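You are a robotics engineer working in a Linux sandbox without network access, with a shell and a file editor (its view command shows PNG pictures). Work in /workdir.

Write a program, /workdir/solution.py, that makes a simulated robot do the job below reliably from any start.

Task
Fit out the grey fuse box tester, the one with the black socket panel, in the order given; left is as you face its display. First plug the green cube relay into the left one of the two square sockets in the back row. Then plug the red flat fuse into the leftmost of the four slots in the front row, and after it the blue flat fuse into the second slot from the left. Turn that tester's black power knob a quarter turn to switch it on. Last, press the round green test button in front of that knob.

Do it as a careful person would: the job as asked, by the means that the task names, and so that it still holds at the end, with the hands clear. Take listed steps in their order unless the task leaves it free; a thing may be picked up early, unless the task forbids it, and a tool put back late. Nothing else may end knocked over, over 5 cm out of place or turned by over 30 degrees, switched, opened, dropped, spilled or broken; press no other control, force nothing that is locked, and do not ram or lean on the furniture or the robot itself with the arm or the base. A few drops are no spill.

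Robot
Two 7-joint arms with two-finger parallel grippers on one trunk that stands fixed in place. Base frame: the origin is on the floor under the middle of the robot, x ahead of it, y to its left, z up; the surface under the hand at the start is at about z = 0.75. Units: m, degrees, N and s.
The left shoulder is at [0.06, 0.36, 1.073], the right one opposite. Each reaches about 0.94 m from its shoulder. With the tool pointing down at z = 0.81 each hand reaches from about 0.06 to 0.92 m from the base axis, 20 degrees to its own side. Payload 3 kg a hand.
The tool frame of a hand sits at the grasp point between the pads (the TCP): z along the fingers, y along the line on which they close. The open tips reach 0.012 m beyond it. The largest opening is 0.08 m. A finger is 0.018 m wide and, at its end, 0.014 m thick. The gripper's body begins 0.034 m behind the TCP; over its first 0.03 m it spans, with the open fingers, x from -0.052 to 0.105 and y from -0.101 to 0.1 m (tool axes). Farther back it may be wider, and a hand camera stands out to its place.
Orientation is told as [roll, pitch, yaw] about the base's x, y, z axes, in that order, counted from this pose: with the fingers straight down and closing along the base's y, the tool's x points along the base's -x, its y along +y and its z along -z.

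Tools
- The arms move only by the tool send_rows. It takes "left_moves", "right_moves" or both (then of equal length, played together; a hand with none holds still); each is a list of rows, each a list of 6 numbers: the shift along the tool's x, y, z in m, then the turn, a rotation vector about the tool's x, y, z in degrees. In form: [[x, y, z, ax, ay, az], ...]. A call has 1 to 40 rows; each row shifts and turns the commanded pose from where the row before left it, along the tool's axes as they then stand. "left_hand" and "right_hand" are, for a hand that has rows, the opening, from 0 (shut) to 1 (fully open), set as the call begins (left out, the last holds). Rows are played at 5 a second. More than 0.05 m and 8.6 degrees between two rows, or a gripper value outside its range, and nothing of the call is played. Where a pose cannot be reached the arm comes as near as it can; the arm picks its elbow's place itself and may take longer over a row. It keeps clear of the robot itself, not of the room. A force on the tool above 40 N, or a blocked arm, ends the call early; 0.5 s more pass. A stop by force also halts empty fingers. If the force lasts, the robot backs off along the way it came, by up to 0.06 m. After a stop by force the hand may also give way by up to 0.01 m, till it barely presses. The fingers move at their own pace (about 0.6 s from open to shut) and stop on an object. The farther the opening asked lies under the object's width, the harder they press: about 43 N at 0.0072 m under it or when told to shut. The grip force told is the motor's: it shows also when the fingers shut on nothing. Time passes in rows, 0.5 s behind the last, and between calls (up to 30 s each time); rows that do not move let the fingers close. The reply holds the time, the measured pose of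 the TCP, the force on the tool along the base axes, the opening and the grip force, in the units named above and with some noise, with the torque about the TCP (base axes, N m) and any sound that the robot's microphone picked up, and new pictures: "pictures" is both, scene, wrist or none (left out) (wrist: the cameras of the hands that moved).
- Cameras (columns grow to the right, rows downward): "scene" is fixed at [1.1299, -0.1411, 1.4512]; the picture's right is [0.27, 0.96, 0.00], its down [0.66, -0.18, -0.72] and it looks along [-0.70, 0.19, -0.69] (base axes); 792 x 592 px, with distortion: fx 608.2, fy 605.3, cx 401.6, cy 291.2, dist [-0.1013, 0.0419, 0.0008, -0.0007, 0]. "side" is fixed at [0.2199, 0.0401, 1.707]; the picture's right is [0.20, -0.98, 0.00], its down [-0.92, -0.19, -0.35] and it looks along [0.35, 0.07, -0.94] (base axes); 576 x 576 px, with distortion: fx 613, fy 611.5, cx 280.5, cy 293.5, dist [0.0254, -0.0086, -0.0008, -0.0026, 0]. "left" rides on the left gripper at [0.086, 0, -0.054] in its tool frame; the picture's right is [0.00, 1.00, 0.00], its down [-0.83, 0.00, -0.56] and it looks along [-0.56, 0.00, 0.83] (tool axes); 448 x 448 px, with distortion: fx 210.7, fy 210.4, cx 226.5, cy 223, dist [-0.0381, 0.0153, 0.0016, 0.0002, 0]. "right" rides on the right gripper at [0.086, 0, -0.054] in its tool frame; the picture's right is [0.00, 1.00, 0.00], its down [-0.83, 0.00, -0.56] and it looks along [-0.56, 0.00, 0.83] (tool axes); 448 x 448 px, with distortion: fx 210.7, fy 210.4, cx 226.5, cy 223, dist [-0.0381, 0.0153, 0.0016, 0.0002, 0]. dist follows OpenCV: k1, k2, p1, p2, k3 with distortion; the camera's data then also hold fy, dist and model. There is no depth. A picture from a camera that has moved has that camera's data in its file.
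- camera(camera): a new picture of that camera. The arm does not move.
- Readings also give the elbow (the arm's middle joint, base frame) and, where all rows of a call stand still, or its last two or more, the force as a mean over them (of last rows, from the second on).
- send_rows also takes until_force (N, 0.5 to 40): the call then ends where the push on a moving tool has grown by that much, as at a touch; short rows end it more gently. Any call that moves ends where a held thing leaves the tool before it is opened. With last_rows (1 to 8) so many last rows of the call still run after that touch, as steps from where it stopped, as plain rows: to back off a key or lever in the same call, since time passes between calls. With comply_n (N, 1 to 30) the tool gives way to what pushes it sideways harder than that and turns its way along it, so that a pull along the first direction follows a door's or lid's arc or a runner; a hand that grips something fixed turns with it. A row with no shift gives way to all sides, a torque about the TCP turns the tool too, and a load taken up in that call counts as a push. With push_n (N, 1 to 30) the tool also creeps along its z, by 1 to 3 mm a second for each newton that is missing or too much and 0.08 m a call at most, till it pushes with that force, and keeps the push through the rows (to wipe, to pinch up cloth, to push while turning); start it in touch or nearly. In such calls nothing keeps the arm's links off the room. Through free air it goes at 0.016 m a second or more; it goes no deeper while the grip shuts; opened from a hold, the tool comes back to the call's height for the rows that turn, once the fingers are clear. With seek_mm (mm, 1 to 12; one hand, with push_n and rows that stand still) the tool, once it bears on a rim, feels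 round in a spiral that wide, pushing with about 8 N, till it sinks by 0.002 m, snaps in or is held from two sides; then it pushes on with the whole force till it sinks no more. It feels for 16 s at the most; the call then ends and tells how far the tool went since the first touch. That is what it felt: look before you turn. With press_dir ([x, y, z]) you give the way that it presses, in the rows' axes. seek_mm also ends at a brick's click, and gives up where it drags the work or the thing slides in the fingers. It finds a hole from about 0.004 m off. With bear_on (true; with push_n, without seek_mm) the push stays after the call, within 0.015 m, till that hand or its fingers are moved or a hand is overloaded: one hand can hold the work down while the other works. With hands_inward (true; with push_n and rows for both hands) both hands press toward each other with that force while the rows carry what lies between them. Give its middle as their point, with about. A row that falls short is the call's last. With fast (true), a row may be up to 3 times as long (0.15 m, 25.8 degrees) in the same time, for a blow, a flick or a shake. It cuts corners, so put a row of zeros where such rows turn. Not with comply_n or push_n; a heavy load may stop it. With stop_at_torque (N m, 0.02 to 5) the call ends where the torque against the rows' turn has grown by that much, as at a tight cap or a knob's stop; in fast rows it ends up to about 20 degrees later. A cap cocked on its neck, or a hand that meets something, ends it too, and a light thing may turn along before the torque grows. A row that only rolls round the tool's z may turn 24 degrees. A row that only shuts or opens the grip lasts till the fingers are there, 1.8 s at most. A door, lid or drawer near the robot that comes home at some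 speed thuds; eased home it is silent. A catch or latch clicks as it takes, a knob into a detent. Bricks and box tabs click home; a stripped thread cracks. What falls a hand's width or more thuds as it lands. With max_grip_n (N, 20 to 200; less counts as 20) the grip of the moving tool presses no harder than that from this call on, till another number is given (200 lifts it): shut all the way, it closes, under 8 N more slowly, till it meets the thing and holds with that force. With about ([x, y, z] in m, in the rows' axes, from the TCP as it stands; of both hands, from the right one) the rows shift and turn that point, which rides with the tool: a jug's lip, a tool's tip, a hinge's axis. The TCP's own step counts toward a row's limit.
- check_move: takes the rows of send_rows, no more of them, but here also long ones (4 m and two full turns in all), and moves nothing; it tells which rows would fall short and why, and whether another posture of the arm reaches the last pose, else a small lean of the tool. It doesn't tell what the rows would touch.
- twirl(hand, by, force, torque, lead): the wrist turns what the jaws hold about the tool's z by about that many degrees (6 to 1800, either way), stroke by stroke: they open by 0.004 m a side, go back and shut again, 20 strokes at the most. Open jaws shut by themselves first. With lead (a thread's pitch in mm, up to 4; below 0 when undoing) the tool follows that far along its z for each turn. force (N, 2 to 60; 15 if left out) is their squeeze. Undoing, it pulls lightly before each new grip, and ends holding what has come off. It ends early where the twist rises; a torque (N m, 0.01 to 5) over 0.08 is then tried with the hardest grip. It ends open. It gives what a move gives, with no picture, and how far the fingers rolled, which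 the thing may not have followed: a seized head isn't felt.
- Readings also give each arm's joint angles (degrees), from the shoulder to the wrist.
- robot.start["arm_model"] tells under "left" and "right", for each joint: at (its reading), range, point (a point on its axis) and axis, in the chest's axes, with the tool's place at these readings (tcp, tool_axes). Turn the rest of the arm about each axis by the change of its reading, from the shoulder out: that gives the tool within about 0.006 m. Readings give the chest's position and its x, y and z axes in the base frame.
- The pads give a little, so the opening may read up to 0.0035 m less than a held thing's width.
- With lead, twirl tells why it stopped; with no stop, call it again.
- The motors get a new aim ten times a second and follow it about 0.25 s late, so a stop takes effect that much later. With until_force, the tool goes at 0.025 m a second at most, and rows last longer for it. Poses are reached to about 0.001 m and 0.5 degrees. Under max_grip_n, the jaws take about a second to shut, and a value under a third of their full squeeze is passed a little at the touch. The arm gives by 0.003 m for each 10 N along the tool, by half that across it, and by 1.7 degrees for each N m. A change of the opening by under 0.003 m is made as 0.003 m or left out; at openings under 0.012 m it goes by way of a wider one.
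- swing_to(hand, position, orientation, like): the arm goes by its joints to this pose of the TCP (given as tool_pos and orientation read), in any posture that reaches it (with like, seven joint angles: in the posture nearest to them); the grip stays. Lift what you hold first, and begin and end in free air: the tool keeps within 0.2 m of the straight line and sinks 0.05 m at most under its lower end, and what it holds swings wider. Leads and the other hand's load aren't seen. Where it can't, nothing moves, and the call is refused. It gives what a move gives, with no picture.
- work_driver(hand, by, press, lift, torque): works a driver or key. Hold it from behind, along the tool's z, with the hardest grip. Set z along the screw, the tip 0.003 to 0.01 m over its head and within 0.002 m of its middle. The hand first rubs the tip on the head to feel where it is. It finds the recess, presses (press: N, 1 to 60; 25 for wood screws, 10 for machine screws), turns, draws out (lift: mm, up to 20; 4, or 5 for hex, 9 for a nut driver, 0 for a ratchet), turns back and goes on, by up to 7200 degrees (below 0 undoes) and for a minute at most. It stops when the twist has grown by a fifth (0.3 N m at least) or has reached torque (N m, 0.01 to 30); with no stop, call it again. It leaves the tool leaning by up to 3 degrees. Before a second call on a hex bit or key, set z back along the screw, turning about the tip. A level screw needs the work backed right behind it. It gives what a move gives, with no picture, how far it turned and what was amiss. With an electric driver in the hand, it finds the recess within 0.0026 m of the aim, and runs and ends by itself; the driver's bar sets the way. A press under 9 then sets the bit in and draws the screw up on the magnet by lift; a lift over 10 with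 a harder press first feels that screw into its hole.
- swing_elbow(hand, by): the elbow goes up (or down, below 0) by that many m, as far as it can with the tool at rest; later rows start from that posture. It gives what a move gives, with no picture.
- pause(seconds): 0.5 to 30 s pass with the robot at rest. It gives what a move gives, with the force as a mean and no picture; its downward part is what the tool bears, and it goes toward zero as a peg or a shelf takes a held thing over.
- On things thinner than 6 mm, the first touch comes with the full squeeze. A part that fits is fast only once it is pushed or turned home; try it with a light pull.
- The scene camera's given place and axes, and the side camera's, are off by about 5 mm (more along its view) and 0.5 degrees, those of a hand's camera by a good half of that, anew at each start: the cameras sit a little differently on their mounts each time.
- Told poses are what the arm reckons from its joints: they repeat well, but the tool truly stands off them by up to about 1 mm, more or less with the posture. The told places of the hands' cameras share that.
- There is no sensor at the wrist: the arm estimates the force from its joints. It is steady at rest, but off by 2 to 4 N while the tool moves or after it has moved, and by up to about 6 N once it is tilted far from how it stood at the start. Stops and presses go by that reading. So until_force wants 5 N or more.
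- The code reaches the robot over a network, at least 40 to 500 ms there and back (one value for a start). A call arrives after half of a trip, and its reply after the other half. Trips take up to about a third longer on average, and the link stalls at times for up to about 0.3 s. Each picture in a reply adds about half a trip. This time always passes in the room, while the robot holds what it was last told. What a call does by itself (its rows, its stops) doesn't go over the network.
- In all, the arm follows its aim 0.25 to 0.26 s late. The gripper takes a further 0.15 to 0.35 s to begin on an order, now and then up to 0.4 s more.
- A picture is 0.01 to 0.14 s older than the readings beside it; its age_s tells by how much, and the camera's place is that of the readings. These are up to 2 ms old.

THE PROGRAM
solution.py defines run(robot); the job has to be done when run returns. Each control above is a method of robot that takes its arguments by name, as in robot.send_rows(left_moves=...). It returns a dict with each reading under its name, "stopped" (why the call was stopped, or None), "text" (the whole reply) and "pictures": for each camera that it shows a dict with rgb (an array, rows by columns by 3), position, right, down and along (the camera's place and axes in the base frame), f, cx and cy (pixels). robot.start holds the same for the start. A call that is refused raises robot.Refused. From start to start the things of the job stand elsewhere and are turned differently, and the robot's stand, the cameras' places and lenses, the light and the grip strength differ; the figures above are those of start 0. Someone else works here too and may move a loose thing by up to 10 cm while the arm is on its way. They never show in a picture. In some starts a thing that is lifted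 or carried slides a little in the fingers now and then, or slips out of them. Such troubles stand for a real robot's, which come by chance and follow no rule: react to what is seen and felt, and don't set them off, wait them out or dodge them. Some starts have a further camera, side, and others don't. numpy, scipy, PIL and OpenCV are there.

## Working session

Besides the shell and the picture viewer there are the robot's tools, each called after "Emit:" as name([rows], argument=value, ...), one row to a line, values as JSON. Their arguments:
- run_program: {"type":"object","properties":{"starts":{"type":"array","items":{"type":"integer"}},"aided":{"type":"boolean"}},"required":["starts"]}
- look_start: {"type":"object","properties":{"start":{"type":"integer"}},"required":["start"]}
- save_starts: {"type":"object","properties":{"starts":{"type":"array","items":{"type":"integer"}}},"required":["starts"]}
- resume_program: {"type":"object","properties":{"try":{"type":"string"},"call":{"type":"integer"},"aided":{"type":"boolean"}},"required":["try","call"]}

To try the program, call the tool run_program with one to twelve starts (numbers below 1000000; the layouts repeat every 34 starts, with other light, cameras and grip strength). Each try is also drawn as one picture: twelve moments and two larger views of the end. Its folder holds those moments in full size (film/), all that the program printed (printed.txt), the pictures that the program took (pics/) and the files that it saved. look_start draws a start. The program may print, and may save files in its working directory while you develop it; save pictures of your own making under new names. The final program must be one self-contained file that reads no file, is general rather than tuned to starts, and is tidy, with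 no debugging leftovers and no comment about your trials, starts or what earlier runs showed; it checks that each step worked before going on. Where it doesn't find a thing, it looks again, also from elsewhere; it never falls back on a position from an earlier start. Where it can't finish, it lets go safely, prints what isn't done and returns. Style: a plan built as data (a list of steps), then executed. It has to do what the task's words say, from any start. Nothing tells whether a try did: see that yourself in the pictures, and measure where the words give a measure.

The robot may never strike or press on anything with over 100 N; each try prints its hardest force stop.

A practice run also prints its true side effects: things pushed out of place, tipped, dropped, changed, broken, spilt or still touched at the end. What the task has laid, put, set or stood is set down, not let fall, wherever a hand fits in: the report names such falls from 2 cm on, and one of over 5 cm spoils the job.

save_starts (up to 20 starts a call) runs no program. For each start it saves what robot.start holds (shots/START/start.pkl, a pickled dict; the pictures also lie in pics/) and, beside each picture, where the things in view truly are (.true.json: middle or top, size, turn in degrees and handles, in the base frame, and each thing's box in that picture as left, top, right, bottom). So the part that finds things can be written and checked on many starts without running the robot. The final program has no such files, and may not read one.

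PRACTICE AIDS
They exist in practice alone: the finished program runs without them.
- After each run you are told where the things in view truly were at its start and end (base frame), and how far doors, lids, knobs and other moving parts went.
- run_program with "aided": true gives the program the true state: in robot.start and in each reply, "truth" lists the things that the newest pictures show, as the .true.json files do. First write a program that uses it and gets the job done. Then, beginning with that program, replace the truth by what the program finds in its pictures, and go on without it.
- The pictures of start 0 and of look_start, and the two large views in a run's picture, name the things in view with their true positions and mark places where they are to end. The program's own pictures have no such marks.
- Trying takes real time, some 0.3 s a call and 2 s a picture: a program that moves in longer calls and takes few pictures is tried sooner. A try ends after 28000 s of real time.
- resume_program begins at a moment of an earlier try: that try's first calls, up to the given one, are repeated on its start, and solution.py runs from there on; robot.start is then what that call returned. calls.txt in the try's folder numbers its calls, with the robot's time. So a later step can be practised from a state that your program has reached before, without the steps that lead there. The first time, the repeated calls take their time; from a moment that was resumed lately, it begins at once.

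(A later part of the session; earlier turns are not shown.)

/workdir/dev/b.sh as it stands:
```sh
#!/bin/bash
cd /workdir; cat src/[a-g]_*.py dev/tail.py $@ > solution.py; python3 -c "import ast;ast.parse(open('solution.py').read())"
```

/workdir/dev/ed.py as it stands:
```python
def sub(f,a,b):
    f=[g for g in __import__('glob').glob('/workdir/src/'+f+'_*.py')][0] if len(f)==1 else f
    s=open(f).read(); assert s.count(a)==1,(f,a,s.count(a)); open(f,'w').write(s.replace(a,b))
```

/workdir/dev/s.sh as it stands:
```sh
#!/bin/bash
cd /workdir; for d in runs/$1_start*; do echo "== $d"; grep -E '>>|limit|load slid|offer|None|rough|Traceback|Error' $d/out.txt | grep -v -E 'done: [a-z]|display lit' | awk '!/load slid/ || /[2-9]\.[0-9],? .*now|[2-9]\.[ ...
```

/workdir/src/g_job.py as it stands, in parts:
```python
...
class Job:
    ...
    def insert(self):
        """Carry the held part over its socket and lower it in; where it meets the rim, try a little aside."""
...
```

```bash
cd /workdir && ls && wc -l src/*.py && cat src/f_plan.py src/g_job.py
```

```text
dev
m.png
m1.png
m_scene0.png
m_scene1.png
pics
runs
shots
solution.py
src
src_v1
src_v2
start0
summ.py
   67 src/a_head.py
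   60 src/b_geom.py
  153 src/c_view.py
  155 src/d_parts.py
  105 src/e_arms.py
  200 src/f_plan.py
  496 src/g_job.py
 1236 total


# ---------------------------------------------------------------- room and grasps

def finger_points(gap):
    """Points on the two fingers, which grow thicker toward the palm."""
    def section(z):
        ys = gap / 2 + np.linspace(0, 0.014 + 0.28 * (FINGER_TIP - z), 3)
        return lattice((-FINGER_HALF, 0, FINGER_HALF), np.r_[-ys, ys], (z,))

    return np.concatenate([section(z) for z in np.linspace(-0.034, FINGER_TIP, 9)])


HAND_POINTS = np.concatenate([
    lattice((-0.02, 0, 0.02), np.linspace(-0.102, 0.102, 15), (-0.034,)),                   # palm
    lattice((-0.032, 0.032), np.linspace(-0.104, 0.104, 15), (-0.055, -0.075, -0.1)),       # body
    lattice((-0.052, -0.04), (-0.017, 0, 0.017), (-0.045, -0.065, -0.085)),                 # block on its back
    lattice((0.05, 0.07, 0.09, 0.105), (-0.024, 0, 0.024), (-0.059, -0.085)),               # camera
    lattice((0.075,), (-0.024, 0, 0.024), (-0.04,)),
    lattice((-0.05, 0, 0.05), (-0.05, 0, 0.05), (-0.13, -0.17, -0.21, -0.26))])             # wrist
PAD_POINTS = lattice(np.linspace(-0.008, 0.008, 9), (0,), np.linspace(-0.005, 0.011, 9))


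def part_points(part):
    return np.concatenate([CORNERS * part.half, pin_box(part) * (0.5, 0.7, 1)])


class Room:
    """What the hands have to keep clear of: table, tester and the parts where they were last seen."""

    def __init__(self, tester):
        self.tester = tester
        self.places = {}

    @property
    def table(self):
        return self.tester[2, 3] + TABLE_Z

    def local(self, points):
        return apply(inv(self.tester), points)

    def within(self, box, point):
        x, y, _ = self.local(point)
        return box[0] < x < box[1] and box[2] < y < box[3]

    def boxes(self, but):
        boxes = [DECK, PANEL, TOWER, *COLLARS, *NEIGHBOURS]
        for part, pose in self.places.items():
            if part is not but:
                points = self.local(apply(pose, part_points(part)))
                (x0, y0, _), (x1, y1, top) = points.min(axis=0), points.max(axis=0)
                boxes.append((x0 - 0.004, x1 + 0.004, y0 - 0.004, y1 + 0.004, top))
        return np.array(boxes).T

    def clearance(self, points, but=None, floor=TABLE_Z):
        x, y, z = self.local(points).T[..., None]
        x0, x1, y0, y1, top = self.boxes(but)
        beside = np.maximum(np.maximum(x0 - x, x - x1), np.maximum(y0 - y, y - y1)) - 0.001
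        return min(np.maximum(beside, z - top).min(), z.min() - floor)

    def fits(self, pose, gap, but):
        """Whether the hand has room at that tool pose."""
        return (self.clearance(apply(pose, finger_points(gap)), but) > 0.0005
                and self.clearance(apply(pose, HAND_POINTS), but) > 0.003)

    def way(self, start, goal, load=None):
        """Tool poses from start to goal: up as far as needed, across, and down."""
        if np.linalg.norm((goal - start)[:2, 3]) < 0.01 and angle_between(start, goal) < 8:
            return [goal]
        points = np.concatenate([HAND_POINTS, finger_points(FULL_GAP), finger_points(0)]
                                + ([apply(load.held, part_points(load.part))] if load else []))
        for level in min(start[2, 3], goal[2, 3]) + np.arange(0, 0.3, 0.015):
            a, b = (raised(p, max(0, level - p[2, 3])) for p in (start, goal))
            across = np.concatenate([apply(p, points) for p in [a, *between(a, b, 0.015)]])
            if self.clearance(across, load and load.part, CLUTTER_Z) > 0.012:
                break
        return [p for p, end in ((a, start), (b, goal)) if distance(p, end) > 0.001] + [goal]

    def seat(self, part):
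        return self.tester @ rigid((*part.socket, part.pins + part.half[2]))

    def laid_on_table(self, part, pose):
        """The pose made level and brought to the table's height, if it is nearly so."""
        up = max(np.r_[pose[:3, :3].T, -pose[:3, :3].T], key=lambda axis: axis[2])
        if up[2] < 0.98:
            return pose
        level = nudged(pose, np.r_[0, 0, 0, np.degrees(np.cross(up, (0, 0, 1)))], np.eye(4))
        drop = self.table - apply(level, part_points(part))[:, 2].min()
        return raised(level, drop) if abs(drop) < 0.004 else pose

    def free_spot(self, part, near):
        """A place on the table in front of the tester, well away from the other parts."""
        others = [p[:3, 3] for other, p in self.places.items() if other is not part]
        spots = apply(self.tester, lattice((-0.27,), np.arange(-0.18, 0.19, 0.03), (TABLE_Z,)))
        return max(spots, key=lambda s: min([0.12] + [np.linalg.norm(s - o) for o in others])
                   - 0.02 * np.linalg.norm(s - near))


@dataclass
class Transfer:
    """One pick and place: the tool's poses at both ends."""
    pick: np.ndarray
    place: np.ndarray
    width: float        # of the part between the pads
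    gap: float          # of the open fingers
    on_floor: bool      # the fingertips go right down to the table under the part
    to_socket: bool
    square: bool = True     # the pads lie flat on two sides of the part


SIDES = (0, 0.006, -0.006, 0.0115, -0.0115, 0.015, -0.015)                  # off the middle of a face
HEIGHTS = ((0.008, 0), (0, 0.5), (0.014, 0.5), (0.02, 1.5), (-0.014, 1.5))  # along the body, and their cost


def grasps(part, pose):
    """Tool poses that take the part by two sides: (cost, tool pose, width, on_floor)."""
    floor = apply(pose, part_points(part))[:, 2].min()
    for quarter, tilt in itertools.product((0, 90, 180, 270), range(-180, 180, 10)):
        axes = pose @ yawed(quarter) @ tool((0, 0, 0), 0, tilt)
        if abs(axes[2, 1]) > 0.6 or axes[2, 2] > -0.55:
            continue
        width = 2 * part.half[0 if quarter % 180 else 1]
        up = np.array([0, 0, 1.0]) - axes[2, 1] * axes[:3, 1]
        for side, (height, dislike) in itertools.product(SIDES, HEIGHTS):
            grasp = pose @ yawed(quarter) @ tool((side, 0, height), 0, tilt)
            lift = max(0.0, floor + TIP_ROOM - apply(grasp, finger_points(width))[:, 2].min())
            grasp[:3, 3] += lift * up / up[2]
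            touching = (abs(apply(inv(pose) @ grasp, PAD_POINTS)) <= part.half).all(axis=1).mean()
            if touching > 0.12:
                yield dislike + 80 * abs(side) - touching + awkwardness(grasp, 60), grasp, width, lift > 0


def awkwardness(pose, lean_scale):
    yaw, lean = heading(pose)
    return abs(yaw - 10) / 120 + np.linalg.norm(lean) / lean_scale


def goals(room, part, pose, sure):
    """Where the part may go next: (cost, pose, to_socket). Where its socket can't be had, the table serves."""
    if sure:
        for turn in part.fits:
            yield 0, room.seat(part) @ yawed(turn), True
    spot = room.free_spot(part, pose[:3, 3])
    lying = [rigid(turn=(0, 90, 0)) @ yawed(turn) for turn in part.fits]
    if part is RELAY:
        rests = [(10, yawed(a)) for a in part.fits] + [(20, yawed(a) @ r) for a in (0, 90, 180, 270) for r in lying]
    else:
        aslant = [rigid(turn=(0, 120, 0)) @ yawed(turn) for turn in part.fits]      # from there it sinks flat
        rests = [(cost + (0 if a == -90 else 10), yawed(a) @ r) for a in (-90, 0, 90, 180)
                 for cost, kind in ((10, lying), (13, aslant)) for r in kind]
    for cost, rest in rests:
        rest[:3, :3] = room.tester[:3, :3] @ rest[:3, :3]
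        yield cost, rigid(spot - (0, 0, apply(rest, part_points(part))[:, 2].min())) @ rest, False


def square_transfers(room, part, pose, sure):
    """Transfers that hold the part by two sides, so that it can be turned over: (cost, transfer)."""
    ends = list(goals(room, part, pose, sure))
    for cost, grasp, width, on_floor in grasps(part, pose):
        for margin, dislike in ((0.016, 0), (0.008, 1)):
            if room.fits(grasp, width + margin, part):
                for end_cost, end, to_socket in ends:
                    place = end @ inv(pose) @ grasp
                    if abs(place[2, 1]) < 0.6 and place[2, 2] < -0.55:
                        yield (cost + dislike + end_cost + awkwardness(place, 30),
                               Transfer(grasp, place, width, width + margin, on_floor, to_socket))
                break


def rough_transfers(room, part, pose):
    """Transfers that take the part from above by whatever can be reached, to the free table: (cost, transfer)."""
    body = apply(pose, lattice(*(np.linspace(-h, h, 9) for h in part.half)))
    whole = np.r_[body, apply(pose, part_points(part))]
    bottom, top = whole[:, 2].min(), body[:, 2].max()
    spot = room.free_spot(part, pose[:3, 3])
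    for yaw, tilt, side in itertools.product(range(-100, 200, 10), (0, 25, -25), (0, 0.007, -0.007)):
        aslant = 1 - abs(yawed(yaw)[:3, 1] @ pose[:3, :3]).max()
        for tips in np.arange(max(bottom + 0.0015, top - 0.018), top - 0.003, 0.002):
            grasp = tool((*pose[:2, 3], 0), yaw, tilt) @ rigid((side, 0, 0))
            grasp = raised(grasp, tips - apply(grasp, finger_points(0))[:, 2].min())
            x, y, z = apply(inv(grasp), whole).T
            in_the_way = (abs(x) < FINGER_HALF + 0.003) & (z < FINGER_TIP + 0.003)
            pinched = ((abs(x) < FINGER_HALF) & (z < FINGER_TIP - 0.002)).sum()
            if pinched < 8:
                break
            low, high = y[in_the_way].min(), y[in_the_way].max()
            grasp = grasp @ rigid((0, (low + high) / 2, 0))
            if room.fits(grasp, high - low + 0.006, part):
                place = rigid(spot - (0, 0, bottom)) @ yawed(-yaw) @ rigid((*-pose[:2, 3], 0)) @ grasp
                yield (5 * aslant + 80 * abs(side) + 0.02 / (top - tips) + awkwardness(grasp, 30),
                       Transfer(grasp, place, high - low, high - low + 0.006, False, False, False))
                break


def transfers(room, part, pose, sure):
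    """Transfers for which the hand has room at both ends, the best first. sure: the pins were made out."""
    for options in (square_transfers(room, part, pose, sure), rough_transfers(room, part, pose)):
        for _, transfer in sorted(options, key=lambda option: option[0]):
            if room.fits(transfer.place, transfer.width + RELEASE, part):
                yield transfer


# ---------------------------------------------------------------- the job

LOOKS = [(yaw, tilt) for tilt in (-5, 12, -22) for yaw in (-45, 45, 0, -80, 80)]
# Offsets (ahead of the hand, across it) at which a part is offered to its socket. A slide away from
# the hand's camera hardly shows in the picture, so it is felt for.
PROBES = [(0, 0), (-0.0025, 0), (-0.005, 0), (0.0025, 0), (0, 0.002), (0, -0.002), (-0.0075, 0)]
SEATED_WITHIN = (0.007, 0.004, 0.0035, 12, 35, 12)      # shifts and turns that a look at a seated part may show
ATTEMPTS = 12


@dataclass
class Found:
    """A part as a close look showed it."""
    pose: np.ndarray
    outlines: list
    sure: bool = True       # it could be told which way the pins point
    seated: bool = False


@dataclass
class Load:
    """A part in the fingers."""
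    part: Part
    held: np.ndarray        # its pose in the tool's frame
    transfer: Transfer


def other_hand(name):
    return "left" if name == "right" else "right"


class Job:
    def __init__(self, robot):
        self.robot = robot
        readings = dict(robot.start)
        self.arms = {name: Arm(robot, name, readings) for name in ("left", "right")}
        self.arm = None         # the arm at work; the other one is parked
        self.hands = {part: part.hand for part in PARTS}
        self.room = None
        self.views = [View(p) for p in robot.start["pictures"].values()]    # recent ones, the newest last
        self.looks = list(LOOKS)
        self.not_at = {part: [] for part in PARTS}      # places where a close look did not show it
        self.load = None
        self.blocked = []       # tool poses at which a grasp met something
        self.display = None     # its lit spots before the test

    # ---- getting about

    def park(self, arm):
        if self.room:
            arm.move(raised(arm.pose, max(0.0, self.room.table + 0.2 - arm.pose[2, 3])))
        home = tool((0.45, 0.47 if arm.name == "left" else -0.47, 1.1))
        try:
            arm.move(home, step=0.045, gap=FULL_GAP)
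        except Trouble:
            arm.swing(home)

    def use(self, name):
        """Put that arm to work."""
        arm = self.arms[name]
        if arm is not self.arm:
            self.park(self.arms[other_hand(name)])
            self.arm = arm
        if arm.mount is None and self.room:
            self.calibrate()
        return arm

    def travel(self, goal, **options):
        self.arm.move(*self.room.way(self.arm.pose, goal, self.load), **options)

    def look(self):
        self.arm.wait()
        self.views = self.views[-9:] + [self.arm.look()]
        return self.views[-1]

    def go_look(self, place, looks, span):
        """Look at a place from the first of the (yaw, tilt) pairs that the arm has room and reach for."""
        ahead = heading(self.room.tester @ TOOL_DOWN)[0]
        for farther, (yaw, tilt) in itertools.product((0, 0.05, 0.1), looks):
            pose = tool(place, ahead + yaw, tilt) @ rigid(-CAMERA - (span + farther) * CAMERA_AIM)
            if (self.room.clearance(apply(pose, np.r_[HAND_POINTS, finger_points(FULL_GAP)])) > 0.02
                    and self.arm.reaches(self.room.way(self.arm.pose, pose))):
                self.travel(pose, gap=FULL_GAP, step=0.04)
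                return self.look()
        return None

    def survey(self, name):
        """New pictures of the table: from high up on that hand's side, and from the fixed cameras."""
        arm, side = self.use(name), 1 if name == "left" else -1
        self.views = []
        self.park(arm)
        for x, y, tilt in ((0.42, 0.12, 30), (0.42, 0.38, 30), (0.62, 0.3, 10), (0.62, 0.0, 10)):
            pose = tool((x, side * y, 1.04), 0, tilt)
            if arm.reaches([pose]):
                arm.move(pose, step=0.045)
                self.look()
        self.park(arm)
        for camera in self.robot.start["pictures"]:
            if camera not in self.arms:
                self.views.append(View(arm.call("camera", camera=camera)["pictures"][camera]))

    # ---- the tester

    def find_tester(self):
        for hand in (None, "left", "right"):
            if hand:
                self.survey(hand)
            spots = [spot_tester(view, TABLE_HEIGHT - TABLE_Z) for view in self.views]
            score, pose = max(spots, key=lambda spot: spot[0], default=(0, None))
            if score > 0.65:
                self.room = Room(pose)
                return
        raise Trouble("the tester is not to be seen")

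    def calibrate(self):
        """Find how the working hand's camera sits and where exactly the tester stands, from its labels."""
< truncated lines 342-418 >
...1]
        if upright[2, 2] > 0.95 and abs(pose[2, 3] - part.half[2] - part.pins - self.room.table) < 0.004:
            return upright, part is RELAY
        level = [(pin_texture(part, t, [o.view for o in outlines]), t) for t in turns if abs(t[2, 2]) < 0.7]
        if not level:
            return upended, in_the_open
        (busy, best), (calm, _) = sorted(level, key=lambda t: -t[0])[:2]
        if part is RELAY and busy < 2 * calm:
            return upended, in_the_open
        return best, in_the_open

    def examine(self, part, place):
        """Look closely at a place. Gives the part as found there, or None."""
        hand = self.hands[part]
        shoulder = (0.06, 0.36 if hand == "left" else -0.36)
        self.use(hand if np.linalg.norm(place[:2] - shoulder) < 0.83 else other_hand(hand))
        outlines = self.observe(part, place)
        if not outlines:
            return None
        if self.is_seated(part, outlines):
            return Found(self.room.seat(part), outlines, seated=True)
        pose = body_pose(part, outlines)
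        if (np.mean([o.match(part, pose) for o in outlines]) < 0.55
                or apply(pose, CORNERS * part.half)[:, 2].min() < self.room.table - 0.004):
            return None
        pose, sure = self.with_pins(part, pose, outlines)
        return Found(self.room.laid_on_table(part, pose), outlines, sure)

    def locate(self, part):
        """Find the part: where it last was, where pictures show it, and then by looking round."""
        last = [self.room.places[part][:3, 3]] if part in self.room.places else []
        for hand in (None, self.hands[part], other_hand(self.hands[part])):
            if hand:
                self.survey(hand)
            tried = []
            while len(tried) < 4:
                fresh = [place for place in (self.sightings(part) + last if hand else last + self.sightings(part))
                         if all(np.linalg.norm((place - t)[:2]) > 0.025 for t in tried)]
                if not fresh:
                    break
                tried.append(fresh[0])
                found = self.examine(part, fresh[0])
                if found:
                    self.room.places[part] = found.pose
                    return found
                self.not_at[part].append(fresh[0])
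            self.looks = self.looks[2:] + self.looks[:2]
        raise Trouble(f"the {part.name} is not to be seen")

    def note_others(self, part):
        """Keep track of where the parts lie that are still to come."""
        for other in PARTS[PARTS.index(part) + 1:]:
            for place in self.sightings(other)[:1]:
                self.room.places[other] = rigid(place - (0, 0, 0.01), (90, 0, 0)) @ yawed(90)

    # ---- handling parts

    def choose(self, part, found):
        """The best transfer that the working arm can reach."""
        hopeless = []
        for transfer in transfers(self.room, part, found.pose, found.sure):
            if any(distance(transfer.pick, b) < 0.02 and angle_between(transfer.pick, b) < 25 for b in self.blocked):
                continue
            if any(angle_between(transfer.pick, h.pick) < 15 and angle_between(transfer.place, h.place) < 15
                   and transfer.to_socket == h.to_socket for h in hopeless):
                continue
            load = Load(part, inv(transfer.pick) @ found.pose, transfer)
            there = self.room.way(self.arm.pose, raised(transfer.pick, HOVER))
            onward = self.room.way(transfer.pick, raised(transfer.place, HOVER), load)
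            if self.arm.reaches([*there, transfer.pick, *onward, transfer.place]):
                return transfer
            hopeless.append(transfer)
            if len(hopeless) > 25:
                break
        self.hands[part] = other_hand(self.arm.name)
        self.blocked = []
        raise Trouble(f"the {self.arm.name} hand has no way to take the {part.name}")

    def pick(self, part, found, transfer):
        """Go over the part, make sure that it is still there, go down and shut the fingers on it."""
        arm, held = self.arm, inv(transfer.pick) @ found.pose
        self.travel(raised(transfer.pick, HOVER), gap=transfer.gap)
        arm.settle(raised(transfer.pick, HOVER))
        view = self.look()
        patch = patch_at(view, part, found.pose[:3, 3], 0.015)
        if patch is None:
            raise Trouble(f"the {part.name} is no longer where it was")
        outline = Outline(view, patch, part.colour)
        seen, _ = fit_part(part, found.outlines + [outline] * 2, found.pose, (0.002, 0.002, 0.0001, 0.1, 0.1, 2))
        if outline.match(part, seen) < 0.4 or distance(seen, found.pose) > 0.005 or angle_between(seen, found.pose) > 8:
            raise Trouble(f"the {part.name} doesn't lie as it seemed to")
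        grasp = seen @ inv(held)
        arm.settle(raised(grasp, HOVER))
        touched = arm.feel(raised(grasp, 0.004)) or arm.feel(raised(grasp, -0.0055 * transfer.on_floor), step=0.0012)
        short = arm.pose[2, 3] - grasp[2, 3]
        if touched and short > 0.003:
            self.blocked.append(grasp)
            raise Trouble(f"the hand met something on its way down to the {part.name}")
        if touched and transfer.on_floor:
            seen = raised(seen, short + TIP_ROOM)
            arm.move(raised(arm.pose, TIP_ROOM))
        arm.set_gap(0)
        if arm.gap < 0.005 or (transfer.square and abs(arm.gap - transfer.width) > 0.004):
            arm.set_gap(transfer.gap)
            raise Trouble(f"the fingers did not close on the {part.name}")
        held[[0, 2], 3] = (inv(arm.pose) @ seen)[[0, 2], 3]     # along y the fingers have centred it
        self.load = Load(part, held, transfer)

    def held_in(self, view):
        """The held part's pose in the tool's frame, allowing for how far the view shows it to have sunk."""
        part, pose = self.load.part, self.arm.pose
        expected = pose @ self.load.held
        shift, score = slid_by(view, part, expected)
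        if score < 0.5 or abs(self.arm.gap - self.load.transfer.width) > 0.004:
            raise Trouble(f"the {part.name} is no longer held as it was")
        ray = (expected - view.pose)[:3, 3]
        weight = ray * (1, 1, 0.05)     # the picture leaves the place along its ray open; things slide downward
        return inv(pose) @ rigid(shift - ray * (shift @ weight) / (ray @ weight)) @ expected

    def let_go(self):
        self.room.places[self.load.part] = self.arm.pose @ self.load.held
        self.arm.set_gap(max(self.arm.gap, self.load.transfer.width) + RELEASE)
        self.load = None
        self.arm.move(raised(self.arm.pose, HOVER), step=0.01, slack=4)

    def set_down(self, place):
        """Lower the held part at that tool pose till it rests, and let go."""
        self.travel(raised(place, 0.025), slack=4)
        self.arm.feel(raised(self.arm.pose, place[2, 3] - 0.012 - self.arm.pose[2, 3]), step=0.002, slack=4)
        self.let_go()

    def offer(self, target):
        """Lower the held part gently toward that tool pose. Gives how far short of it the tool stopped."""
        self.arm.settle(raised(target, COLLAR_Z + 0.005))
        self.arm.feel(raised(target, -0.005), step=0.002)
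        return self.arm.pose[2, 3] - target[2, 3]

    def insert(self):
        """Carry the held part over its socket and lower it in; where it meets the rim, try a little aside."""
        arm, part, place = self.arm, self.load.part, self.load.transfer.place
        turn = 90 * round(heading(inv(self.room.tester) @ place @ self.load.held @ TOOL_DOWN)[0] / 90)
        seat = inv(self.room.tester) @ self.room.seat(part) @ yawed(turn)
        across = yawed(heading(place)[0])[:3, :3]
        for offset in PROBES:
            self.travel(raised(place, COLLAR_Z + 0.016))
            view = self.look()
            target = rigid(across @ (*offset, 0)) @ self.tester_in(view) @ seat @ inv(self.held_in(view))
            if not self.room.fits(raised(target, 0.003), arm.gap, part):
                raise Trouble(f"the {part.name} has slid too far in the fingers")
            short = self.offer(target)
            if short < part.pins / 2:
                break
            arm.move(raised(target, COLLAR_Z + 0.016))
        else:
            arm.mount = None        # the tester is measured anew before the next attempt
            raise Trouble(f"the {part.name} doesn't go into its socket")
        if short > 0.0012:      # the pins are in, but the body may have caught on the rim
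            asides = [target @ rigid((0, y, 0)) for y in (0.0012, -0.0012)]
            stops = [(short - 0.0005, target)] + [(self.offer(aside), aside) for aside in asides]
            self.offer(min(stops, key=lambda stop: stop[0])[1])
        if part is not RELAY:
            self.rest_on_wall(part)
        self.let_go()

    def rest_on_wall(self, part):
        """A fuse can't balance on its blades: ease it against a wall of its slot, where it stays nearly upright."""
        foot = self.room.tester @ rigid((*part.socket, 0))
        poses = [foot @ rigid((0.001 * side, 0, 0), (0, 3 * side, 0)) @ inv(foot) @ self.arm.pose for side in (1, -1)]
        self.arm.move(min(poses, key=lambda pose: pose[2, 2]), step=0.001)

    def plug_in(self, part):
        """Bring the part into its socket, by way of the table where it lies badly, till it is seen seated."""
        for handled in itertools.count():
            found = self.locate(part)
            if found.seated:
                return
            if handled == 4:
                raise Trouble(f"the {part.name} is still not in its socket")
            self.note_others(part)
            transfer = self.choose(part, found)
            self.pick(part, found, transfer)
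            self.views = []
            if transfer.to_socket:
                self.insert()
            else:
                self.set_down(transfer.place)

    def recover(self):
        """After a trouble: put down what is held, or note where it fell, and get the hand clear."""
        if self.load:
            self.arm.call("pause", seconds=1)       # the fingers may still be shutting
        if self.load and self.arm.gap > 0.004:
            transfer = self.load.transfer
            self.set_down(transfer.pick if transfer.to_socket else transfer.place)
        elif self.load:
            fallen = self.arm.pose @ self.load.held
            fallen[2, 3] = self.room.tester[2, 3] + (0.01 if self.room.within(DECK, fallen[:3, 3]) else -0.03)
            self.room.places[self.load.part], self.load = fallen, None
        if self.arm and self.room:
            self.arm.move(raised(self.arm.pose, max(0.0, self.room.table + 0.13 - self.arm.pose[2, 3])), slack=4)

    # ---- the controls

    def read_pointer(self):
        view = self.go_look(apply(self.room.tester, KNOB), [(0, 10), (0, -5), (0, -20)], 0.15)
        if view is None:
            raise Trouble("the hand can't get to look at the knob")
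        return pointer_in(view, self.room.tester)

    def read_display(self):
        view = self.go_look(apply(self.room.tester, (0.02, -0.07, 0.03)), [(0, -20), (0, -35)], 0.2)
        if view is None:
            raise Trouble("the hand can't get to look at the display")
        return display_in(view, self.room.tester)

    def knob_grip(self, yaw, back=0.0, side=0.0):
        """The tool pose astride the knob's bar. The hand leans away from the display tower."""
        return self.room.tester @ rigid(KNOB) @ yawed(yaw) @ tool((-0.003 - back, side, 0.002), 0, -25)

    def turn_knob(self, first):
        """Turn the knob clockwise as far as the tower lets the hand go, then push its tail on to the stop."""
        arm, last, gap = self.arm, KNOB_GRIPS[0], 0.024
        above = raised(self.knob_grip(first, back=0.008), 0.035)
        self.travel(above, gap=gap)
        arm.settle(above)
        if arm.feel(self.knob_grip(first)) and distance(arm.pose, self.knob_grip(first)) > 0.003:
            raise Trouble("the fingers don't get down beside the knob")
        arm.settle(self.knob_grip(first))
        try:
            arm.set_gap(0, grip_force=20)
            if not 0.006 < arm.gap < 0.016:
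                raise Trouble("the fingers did not close on the knob")
            arm.move(*(self.knob_grip(yaw) for yaw in np.linspace(first, last, 16)[1:]))
        finally:
            arm.set_gap(gap)
        behind = self.knob_grip(last, back=0.02, side=0.003)
        arm.move(self.knob_grip(last, back=0.02), step=0.005)
        arm.settle(behind)
        arm.feel(self.knob_grip(last, back=0.02, side=0.017), force=10, step=0.0007)
        arm.move(behind, raised(behind, 0.05), step=0.01)

    def switch_on(self):
        self.use("right")
        pointer = self.read_pointer()
        if pointer > KNOB_ON + 8:
            self.turn_knob(np.clip(pointer, *KNOB_GRIPS))
            if self.read_pointer() > KNOB_ON + 8:
                raise Trouble("the knob has not gone all the way round")
        self.display = self.read_display()
        if self.display.mean() < 0.03:
            raise Trouble("the display stays dark")

    def press_test(self):
        """Press the button with the shut fingertips. The display then shows what is plugged in."""
        arm = self.use("right")
        touch = self.room.tester @ raised(tool(BUTTON), FINGER_TIP)
        for force in (9, 18, 28):
            self.travel(raised(touch, 0.02), gap=0)
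            arm.settle(raised(touch, 0.006))
            arm.feel(raised(touch, -0.018), force=force, step=0.0008)
            arm.move(raised(touch, 0.05), step=0.01)
            if np.sum(self.read_display() != self.display) > 0.08 * self.display.sum():
                return
        raise Trouble("the display has not answered the test button")

    def withdraw(self):
        self.recover()
        for arm in self.arms.values():
            self.park(arm)


PLAN = [
    ("find the tester", Job.find_tester, ()),
    ("plug in the green relay", Job.plug_in, (RELAY,)),
    ("plug in the red fuse", Job.plug_in, (RED_FUSE,)),
    ("plug in the blue fuse", Job.plug_in, (BLUE_FUSE,)),
    ("turn the power knob", Job.switch_on, ()),
    ("press the test button", Job.press_test, ()),
]


def carry_out(job, title, step, arguments):
    """Do one step, trying again after a trouble. True if it worked."""
    for attempt in range(ATTEMPTS):
        try:
            if attempt:
                job.recover()
            step(job, *arguments)
            print("done:", title)
            return True
        except Trouble as trouble:
            print(f"{title}: {trouble}")
    return False


def run(robot):
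    job = Job(robot)
    for number, step in enumerate(PLAN):
        if not carry_out(job, *step):
            print("not done:", "; ".join(title for title, _, _ in PLAN[number:]))
            break
    carry_out(job, "take the hands away", Job.withdraw, ())
```

```bash
cd /workdir && cat src/a_head.py src/e_arms.py; sed -n 135,225p src/g_job.py; dev/s.sh 023 | tail -40
```

```text
"""Fit out the fuse box tester: relay, red fuse, blue fuse, power knob, test button.

Lengths are in metres and angles in degrees. The tester's frame has its origin on the black panel in
the middle of the left relay socket, x toward the display, y to the left and z up. A part's frame has
its origin in the middle of the plastic body, with the pins along -z. Poses are 4 x 4 matrices.
"""
import itertools
import math
from dataclasses import dataclass, replace

import cv2
import numpy as np
from scipy.ndimage import gaussian_filter, map_coordinates
from scipy.optimize import least_squares
from scipy.spatial.transform import Rotation


@dataclass(frozen=True)
class Part:
    name: str
    colour: str
    half: tuple      # half sizes of the plastic body
    pins: float      # length of the pins under the body
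    fits: tuple      # turns about z in which it fits its socket
    socket: tuple    # x, y in the tester's frame
    hand: str        # the hand on whose side it lies


RELAY = Part("green relay", "green", (0.014, 0.014, 0.014), 0.008, (0, 90, 180, 270), (0.0, 0.0), "left")
RED_FUSE = Part("red fuse", "red", (0.0045, 0.0145, 0.011), 0.012, (0, 180), (-0.077, 0.028), "right")
BLUE_FUSE = Part("blue fuse", "blue", (0.0045, 0.0145, 0.011), 0.012, (0, 180), (-0.077, -0.027), "right")
PARTS = (RELAY, RED_FUSE, BLUE_FUSE)
EDGE_RADIUS = 0.001     # of the parts' bodies
TABLE_HEIGHT = 0.75     # roughly, in the base frame

# The tester and what stands round it, in the tester's frame. Boxes are (x0, x1, y0, y1, top).
TABLE_Z = -0.04
DECK = (-0.141, 0.141, -0.271, 0.071, -0.01)
PANEL = (-0.114, 0.028, -0.173, 0.06, 0.0)
TOWER = (0.07, 0.141, -0.271, 0.071, 0.09)
COLLAR_Z = 0.014
COLLARS = ([(-0.088, -0.066, 0.007 - 0.055 * i, 0.049 - 0.055 * i, COLLAR_Z) for i in range(4)]
           + [(-0.0205, 0.0205, y - 0.0205, y + 0.0205, COLLAR_Z) for y in (0.0, -0.1)])
LABELS = [(-0.098, 0.028 - 0.055 * i) for i in range(4)] + [(-0.0305, 0.0), (-0.0305, -0.1)]
LABEL_HALF = (0.0058, 0.0183)
LABEL_Z = 0.0005
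KNOB = (0.018, -0.225, 0.016)       # middle of its top
KNOB_ON = -45                       # where its pointer then stands; off is a quarter turn to the left
KNOB_GRIPS = (-22, 38)              # the yaws at which the tower leaves the hand room at the knob
BUTTON = (-0.077, -0.225, 0.001)    # middle of its top
DISPLAY = (0.075, -0.165, 0.03, 0.025, 0.062)       # x, y0, y1, z0, z1
NEIGHBOURS = [(-0.15, 0.2, 0.42, 1.0, 0.02), (0.03, 0.2, 0.42, 1.0, 0.12),      # other machines and bins
              (-0.5, 0.2, -1.0, -0.58, 0.15), (0.24, 0.6, -1.0, 1.0, 0.06)]
WORK_AREA = (-0.55, 0.2, -0.33, 0.42)               # the parts are looked for here, not among the spares
BEHIND = (0.075, 1.0, -0.271, 0.071)                # nor on or behind the tower, with its lights
CLUTTER_Z = -0.002                  # loose things on the table stay under this level

# The hands, in the tool's frame.
FULL_GAP = 0.08
FINGER_HALF = 0.0088
FINGER_TIP = 0.0123
CAMERA = np.array([0.086, 0.0, -0.054])
CAMERA_AIM = np.array([-0.41, 0.0, 0.912])      # into the part of the picture that the fingers leave free
WRIST_FROM = -125       # yaws are counted from here on, so that no turn runs into the wrist's end
TIP_ROOM = 0.0008       # left between the fingertips and the surface under a flat part
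RELEASE = 0.007         # how much wider than a part the fingers open to let go of it
HOVER = 0.045           # height over a grasp from which the hand goes straight down


# ---------------------------------------------------------------- arms

class Trouble(Exception):
    """Something did not go as it should; the step may be tried again."""


def heading(pose):
    """A tool pose's turn about the vertical, within the wrist's range, and its lean from straight down."""
    turn = pose @ TOOL_DOWN
    yaw = math.degrees(math.atan2(turn[1, 0] - turn[0, 1], turn[0, 0] + turn[1, 1]))
    yaw = (yaw - WRIST_FROM) % 360 + WRIST_FROM
    return yaw, difference(yawed(yaw), turn)[3:]


def between(a, b, step=0.03, turn=7.0):
    """Tool poses on the straight way from a (left out) to b."""
    (yaw_a, lean_a), (yaw_b, lean_b) = heading(a), heading(b)
    count = max(1, math.ceil(distance(a, b) / step),
                math.ceil((abs(yaw_b - yaw_a) + np.linalg.norm(lean_b - lean_a)) / turn))
    return [rigid(a[:3, 3] + s * (b[:3, 3] - a[:3, 3])) @ yawed(yaw_a + s * (yaw_b - yaw_a))
            @ rigid(turn=lean_a + s * (lean_b - lean_a)) @ TOOL_DOWN for s in np.arange(1, count + 1) / count]


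def rows_through(poses, step=0.03, turn=7.0):
    fine = poses[:1] + [p for a, b in zip(poses, poses[1:]) for p in between(a, b, step, turn)]
    return [difference(a, b).tolist() for a, b in zip(fine, fine[1:])]


class Arm:
    """One arm with its gripper and camera."""

    def __init__(self, robot, name, readings):
        self.robot, self.name = robot, name
        self.readings = readings        # shared by both arms
        self.rest_joints = list(readings[name + "_joint angles"])
        self.mount = None

    @property
    def pose(self):
        turn = Rotation.from_euler("xyz", self.readings[self.name + "_orientation"], degrees=True)
        return rigid(self.readings[self.name + "_tool_pos"], turn.as_rotvec(degrees=True)) @ TOOL_DOWN

    @property
    def gap(self):
        return self.readings[self.name + "_finger_gap"]

    def call(self, control, **arguments):
        try:
            reply = getattr(self.robot, control)(**arguments)
        except self.robot.Refused as refusal:
            raise Trouble(f"{control} was refused: {refusal}") from refusal
        self.readings.update(reply)
        return reply

    def play(self, rows, gap=None, **options):
        """Play rows. True if they ended at the touch that until_force asks for."""
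        if gap is not None:
            options[self.name + "_hand"] = gap / FULL_GAP
        for first in range(0, len(rows), 40):
            stopped = self.call("send_rows", **{self.name + "_moves": rows[first:first + 40]}, **options)["stopped"]
            if stopped and "as much as was asked" in stopped:
                return True
            if stopped:
                raise Trouble(f"the {self.name} hand was stopped: {stopped}")
        return False

    def move(self, *poses, step=0.03, turn=7.0, slack=1.0, **options):
        """Go through the poses. True if a touch ended the move. slack scales how far short it may fall."""
        if self.play(rows_through([self.pose, *poses], step, turn), **options):
            return True
        if distance(self.pose, poses[-1]) > 0.015 * slack or angle_between(self.pose, poses[-1]) > 5 * slack:
            raise Trouble(f"the {self.name} hand fell short of a pose")
        return False

    def settle(self, pose):
        """Take out what a move has left over."""
        for _ in range(2):
            if distance(self.pose, pose) > 0.0003 or angle_between(self.pose, pose) > 0.4:
                self.move(pose)

    def feel(self, pose, force=6, step=0.004, **options):
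        """Go slowly toward a pose. True if something was touched on the way."""
        return self.move(pose, step=step, until_force=force, **options)

    def wait(self, rows=1, **options):
        self.play([[0.0] * 6] * rows, **options)

    def set_gap(self, gap, grip_force=200):
        self.wait(7, gap=min(gap, FULL_GAP), max_grip_n=grip_force)

    def reaches(self, poses):
        """Whether rows would take the tool through these poses."""
        rows = rows_through([self.pose, *poses], step=0.15, turn=25.0)
        return len(rows) <= 40 and "fall short" not in self.call("check_move", **{self.name + "_moves": rows})["text"]

    def swing(self, pose):
        """Go to a pose by the joints, back into a posture like the first."""
        orientation = Rotation.from_matrix((pose @ TOOL_DOWN)[:3, :3]).as_euler("xyz", degrees=True)
        self.call("swing_to", hand=self.name, position=pose[:3, 3].tolist(), orientation=orientation.tolist(),
                  like=self.rest_joints)

    def look(self):
        return View(self.call("camera", camera=self.name)["pictures"][self.name], self.mount)

    def tester_in(self, view):
        """The tester's pose as the arm reckons it in the posture of that view."""
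        _, tester, share = fit_labels([view], self.arm.mount, self.room.tester, (1e-6, 1e-4), (0.0005, 0.1), (3, 2))
        return tester if share > 0.15 else self.room.tester

    # ---- finding parts

    def sightings(self, part):
        """Places where recent pictures show something of the part's colour and size, the likeliest first."""
        found = []
        for age, view in enumerate(reversed(self.views)):
            for contour in patches(view, part.colour):
                place = view.on_level(middle_of(contour), self.room.table + 0.015)
                if self.room.within(DECK, place):
                    place = view.on_level(middle_of(contour), self.room.tester[2, 3] + 0.012)
                size = cv2.contourArea(contour) / max(usual_area(view, part, place), 1)
                if self.room.within(WORK_AREA, place) and not self.room.within(BEHIND, place) and 0.25 < size < 2:
                    solid = cv2.contourArea(contour) / hull_area(contour)
                    far = np.linalg.norm(place - self.room.places[part][:3, 3]) if part in self.room.places else 0
                    in_vain = sum(np.linalg.norm((place - p)[:2]) < 0.025 for p in self.not_at[part])
                    found.append((abs(math.log(size / 0.9)) + 2 * (1 - solid) + 0.03 * age + far + in_vain, place))
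        return [place for _, place in sorted(found, key=lambda f: f[0])]

    def observe(self, part, place):
        """Outlines of the part from two sides, if it is at or near that place."""
        def ray(look):
            return (self.room.tester @ tool((0, 0, 0), *look))[:3, :3] @ CAMERA_AIM

        def hidden(look):
            line = place - (0, 0, 0.008) - np.outer(np.arange(0.03, 0.15, 0.005), ray(look))
            return self.room.clearance(line, part) < 0

        looks, outlines = sorted(self.looks, key=hidden), []
        while len(outlines) < 2:
            view = self.go_look(place, looks, 0.17)
            patch = view and patch_at(view, part, place, 0.04 if outlines else 0.13)
            if view is None or (patch is None and not outlines):
                return []
            if patch is not None:
                outlines.append(Outline(view, patch, part.colour))
                place = view.on_level(middle_of(patch), place[2])
            looks = [look for look in looks if ray(look) @ self.arm.pose[:3, :3] @ CAMERA_AIM < 0.94]
        return outlines

    def is_seated(self, part, outlines):
        """Whether the outlines show the part standing in its socket, all the way down."""
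        top = part.pins + 2 * part.half[2]
        shown = replace(part, half=(*part.half[:2], (top - COLLAR_Z) / 2))
        seat = self.room.tester @ rigid((*part.socket, (top + COLLAR_Z) / 2))
        pose, _ = fit_part(shown, outlines, seat, (0.003, 0.003, 0.003, 6, 8, 4))
        off = abs(difference(seat, pose) - (0, 0, -0.001, 0, 0, 0))
        return min(o.match(shown, pose) for o in outlines) > 0.5 and (off < SEATED_WITHIN).all()

    def with_pins(self, part, pose, outlines):
        """The body's pose turned so that the pins lie along -z, and whether that is sure."""
        body = apply(pose, CORNERS * part.half)
        in_the_open = body[:, 2].min() < self.room.table + 0.004 and self.room.clearance(body, part, -1.0) > 0.03
        flips = [(0, 0, 0), (180, 0, 0)] + [(90, 0, 0), (-90, 0, 0), (0, 90, 0), (0, -90, 0)] * (part is RELAY)
        turns = sorted((pose @ rigid(turn=flip) for flip in flips), key=lambda t: t[2, 2])
        upended, upright = turns[0], turns[-1]
        if upright[2, 2] > 0.95 and abs(pose[2, 3] - part.half[2] - part.pins - self.room.table) < 0.004:
            return upright, part is RELAY
        level = [(pin_texture(part, t, [o.view for o in outlines]), t) for t in turns if abs(t[2, 2]) < 0.7]
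        if not level:
            return upended, in_the_open
        (busy, best), (calm, _) = sorted(level, key=lambda t: -t[0])[:2]
        if part is RELAY and busy < 2 * calm:
            return upended, in_the_open
        return best, in_the_open

    def examine(self, part, place):
        """Look closely at a place. Gives the part as found there, or None."""
        hand = self.hands[part]
        shoulder = (0.06, 0.36 if hand == "left" else -0.36)
        self.use(hand if np.linalg.norm(place[:2] - shoulder) < 0.83 else other_hand(hand))
        outlines = self.observe(part, place)
        if not outlines:
            return None
        if self.is_seated(part, outlines):
            return Found(self.room.seat(part), outlines, seated=True)
        pose = body_pose(part, outlines)
        if (np.mean([o.match(part, pose) for o in outlines]) < 0.55
                or apply(pose, CORNERS * part.half)[:, 2].min() < self.room.table - 0.004):
            return None
        pose, sure = self.with_pins(part, pose, outlines)
        return Found(self.room.laid_on_table(part, pose), outlines, sure)

    def locate(self, part):
        """Find the part: where it last was, where pictures show it, and then by looking round."""
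        last = [self.room.places[part][:3, 3]] if part in self.room.places else []
== runs/023_start100
== runs/023_start1049
>> plug in  row 4 (left hand): the held thing left the tool
== runs/023_start1155
>> plug in the green relay: the green relay is no longer where it was
== runs/023_start1261
== runs/023_start1367
#97 offer short 2.2
#100 offer short 2.2
== runs/023_start731
== runs/023_start837
== runs/023_start943
>> plug in the green relay: the green relay is no longer where it was
```

```bash
cd /workdir && python3 - <<'E'
import sys; sys.path.insert(0,'dev')
from ed import sub
sub('g', "for force in (9, 18, 28):", "for force in (16, 22, 28):")
E
dev/b.sh; for s in 731 837 1261; do echo == $s; tail -32 runs/023_start$s/calls.txt | cut -c1-170; done; cat dev/tail.py
```

```text
== 731
150 246.8 s send_rows
151 247.8 s send_rows
152 251.3 s send_rows
153 255.1 s send_rows
154 257.6 s send_rows
155 259.3 s send_rows
156 260.4 s send_rows
157 261.4 s send_rows
158 265.8 s send_rows
159 268.1 s send_rows
160 268.4 s check_move
161 270.7 s send_rows
162 271.8 s send_rows
163 272.1 s camera
164 272.7 s check_move
165 274.6 s send_rows
166 275.7 s send_rows
167 276.0 s camera
168 278.6 s send_rows
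169 279.7 s send_rows
170 280.8 s send_rows
171 285.5 s send_rows
172 287.6 s send_rows
173 288.0 s check_move
174 289.9 s send_rows
175 290.9 s send_rows
176 291.3 s camera
177 292.6 s send_rows
178 293.8 s send_rows
179 294.9 s send_rows
180 295.9 s send_rows
181 299.9 s send_rows
== 837
154 230.4 s send_rows
155 231.4 s send_rows
156 234.5 s send_rows
157 238.3 s send_rows
158 241.6 s send_rows
159 243.4 s send_rows
160 244.3 s send_rows
161 245.3 s send_rows
162 249.4 s send_rows
163 251.5 s send_rows
164 251.8 s check_move
165 253.7 s send_rows
166 254.6 s send_rows
167 254.9 s camera
168 255.3 s check_move
169 257.1 s send_rows
170 258.0 s send_rows
171 258.3 s camera
172 260.5 s send_rows
173 261.5 s send_rows
174 262.4 s send_rows
175 267.1 s send_rows
176 269.1 s send_rows
177 269.3 s check_move
178 271.8 s send_rows
179 273.5 s send_rows
180 273.8 s camera
181 274.9 s send_rows
182 275.8 s send_rows
183 276.7 s send_rows
184 277.7 s send_rows
185 281.0 s send_rows
== 1261
153 212.2 s send_rows
154 213.1 s send_rows
155 216.6 s send_rows
156 220.3 s send_rows
157 223.2 s send_rows
158 224.8 s send_rows
159 225.7 s send_rows
160 226.5 s send_rows
161 231.2 s send_rows
162 233.4 s send_rows
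163 233.5 s check_move
164 235.3 s send_rows
165 236.2 s send_rows
166 236.3 s camera
167 236.6 s check_move
168 238.3 s send_rows
169 239.1 s send_rows
170 239.2 s camera
171 241.6 s send_rows
172 242.4 s send_rows
173 243.2 s send_rows
174 248.2 s send_rows
175 250.0 s send_rows
176 250.1 s check_move
177 251.8 s send_rows
178 252.6 s send_rows
179 252.8 s camera
180 253.8 s send_rows
181 255.4 s send_rows
182 256.3 s send_rows
183 257.1 s send_rows
184 260.4 s send_rows


# ======== development recorder
import pickle as _pk, traceback as _tb
_LOG=[];_OUT=open('out.txt','w');_TRUTH=[[]]
def _say(*a): print(*a,file=_OUT,flush=True)
def _f(v,k=1,d=1): return np.round(np.asarray(v,float)*k,d).tolist()
def _d(a,b): return _f(difference(a,b)*[1000,1000,1000,1,1,1])
class _Rec:
    def __init__(s,r): s._r=r;s.start=r.start;s.Refused=r.Refused;_LOG.append(('start',{},r.start));s.t=0
    def __getattr__(s,n):
        def f(**k):
            rep=getattr(s._r,n)(**k);_LOG.append((n,k,rep))
            if rep.get('truth'): _TRUTH[0]=rep['truth']
            if n=='check_move' and 'fall short' in rep['text']: _say('   #%d'%(len(_LOG)-1),rep['text'][:130].replace('\n',' '))
            if n=='send_rows':
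                h='left' if 'left_moves' in k else 'right'
                ex=[l[:90] for l in rep['text'].split('\n') if l.startswith('heard') or 'out of reach' in l]
                if rep['stopped'] or ex: _say('   #%d t%.0f'%(len(_LOG)-1,rep['t']),h[0],rep[h+'_tool_pos'],rep[h+'_contact_force'],rep[h+'_finger_gap'],(rep['stopped'] or '').replace('the force on the tool changed by as much as was asked','touch')[:110].split(';')[0],ex or '')
            return rep
        return f
def _true(part,p):
    c=[t for t in _TRUTH[0] if t['name']==('cube relay' if part is RELAY else 'flat-pin fuse')]
    if not c: return ''
    m=apply(p,(0,0,-part.pins/2));t=min(c,key=lambda t:np.linalg.norm(t['centre']-m))
    return 'err %s yaw %s tilt %s'%(_f(m-t['centre'],1000),t['yaw'],t['tilt'])
def _desc(p): return '%s z-axis %s y-yaw %.1f'%(_f(p[:3,3],1,4),_f(p[:3,2],1,2),math.degrees(math.atan2(p[1,1],p[0,1])))
def _wrap(cls,name,after):
    old=getattr(cls,name)
    def new(s,*a,**k):
        r=old(s,*a,**k)
        try: after(s,r,*a)
        except Exception: _say(_tb.format_exc())
        return r
    setattr(cls,name,new)
def _n(): return '#%d'%(len(_LOG)-1)
_wrap(Job,'calibrate',lambda s,r:(_say(_n(),'calib',s.arm.name,_d(np.eye(4),s.arm.mount),'tester',_f(s.room.tester[:3,3],1,4),_d(np.eye(4),s.room.tester)[5]),_LOG[-1][1].update(calib=(s.arm.name,s.arm.mount,s.room.tester))))
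_wrap(Job,'examine',lambda s,r,part,place:_say(_n(),'examine',part.name,_f(place,1,3),r if r is None else 'seated' if r.seated else (_desc(r.pose),bool(r.sure),_true(part,r.pose))))
_wrap(Job,'choose',lambda s,r,part,*a:_say(_n(),'choose',[(round(heading(p)[0]),_f(heading(p)[1],1,0)[:2]) for p in (r.pick,r.place)],_f((inv(a[0].pose)@r.pick)[:3,3],1000),_f(r.gap,1000),r.on_floor,r.to_socket,'square' if r.square else 'rough'))
_wrap(Job,'pick',lambda s,r,part,*a:_say(_n(),'picked gap',s.arm.gap,'held',_f(s.load.held[:3,3],1000),_true(part,s.arm.pose@s.load.held)))
_wrap(Job,'held_in',lambda s,r,v:_say(_n(),'load slid',_d(s.load.held,r)[:3],'now',_true(s.load.part,s.arm.pose@r)))
_wrap(Job,'offer',lambda s,r,v:_say(_n(),'offer short',_f(r,1000)))
_wrap(Job,'read_pointer',lambda s,r:_say(_n(),'pointer',r))
_wrap(Job,'read_display',lambda s,r:_say(_n(),'display lit',_f(r.mean(),1,3),None if s.display is None else _f(np.sum(r!=s.display)/s.display.sum(),1,3)))
_wrap(Job,'tester_in',lambda s,r,v:_say(_n(),'tester_in',_d(s.room.tester,r)))
_lg=Job.let_go
def _let(s):
    p=s.arm.pose@s.load.held;_say(_n(),'let go: vs seat',_f(p[:3,3]-s.room.seat(s.load.part)[:3,3],1000),_true(s.load.part,p));_lg(s)
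Job.let_go=_let
_fp=fit_part
def fit_part(part,outlines,guess,doubt,*a):
    r=_fp(part,outlines,guess,doubt,*a)
    if doubt[0]!=0.01: _say('      fit',_d(guess,r[0]),'match',[round(o.match(part,r[0]),2) for o in outlines]) if distance(guess,r[0])<0.02 else 0
    return r
_run=run
def print(*a,**k):
    import builtins
    if 'file' not in k: _say('>>',*a)
    else: builtins.print(*a,**k)
def run(robot):
    try: _run(_Rec(robot))
    except BaseException: _say(_tb.format_exc());raise
    finally: _pk.dump(_LOG,open('log.pkl','wb'))
```

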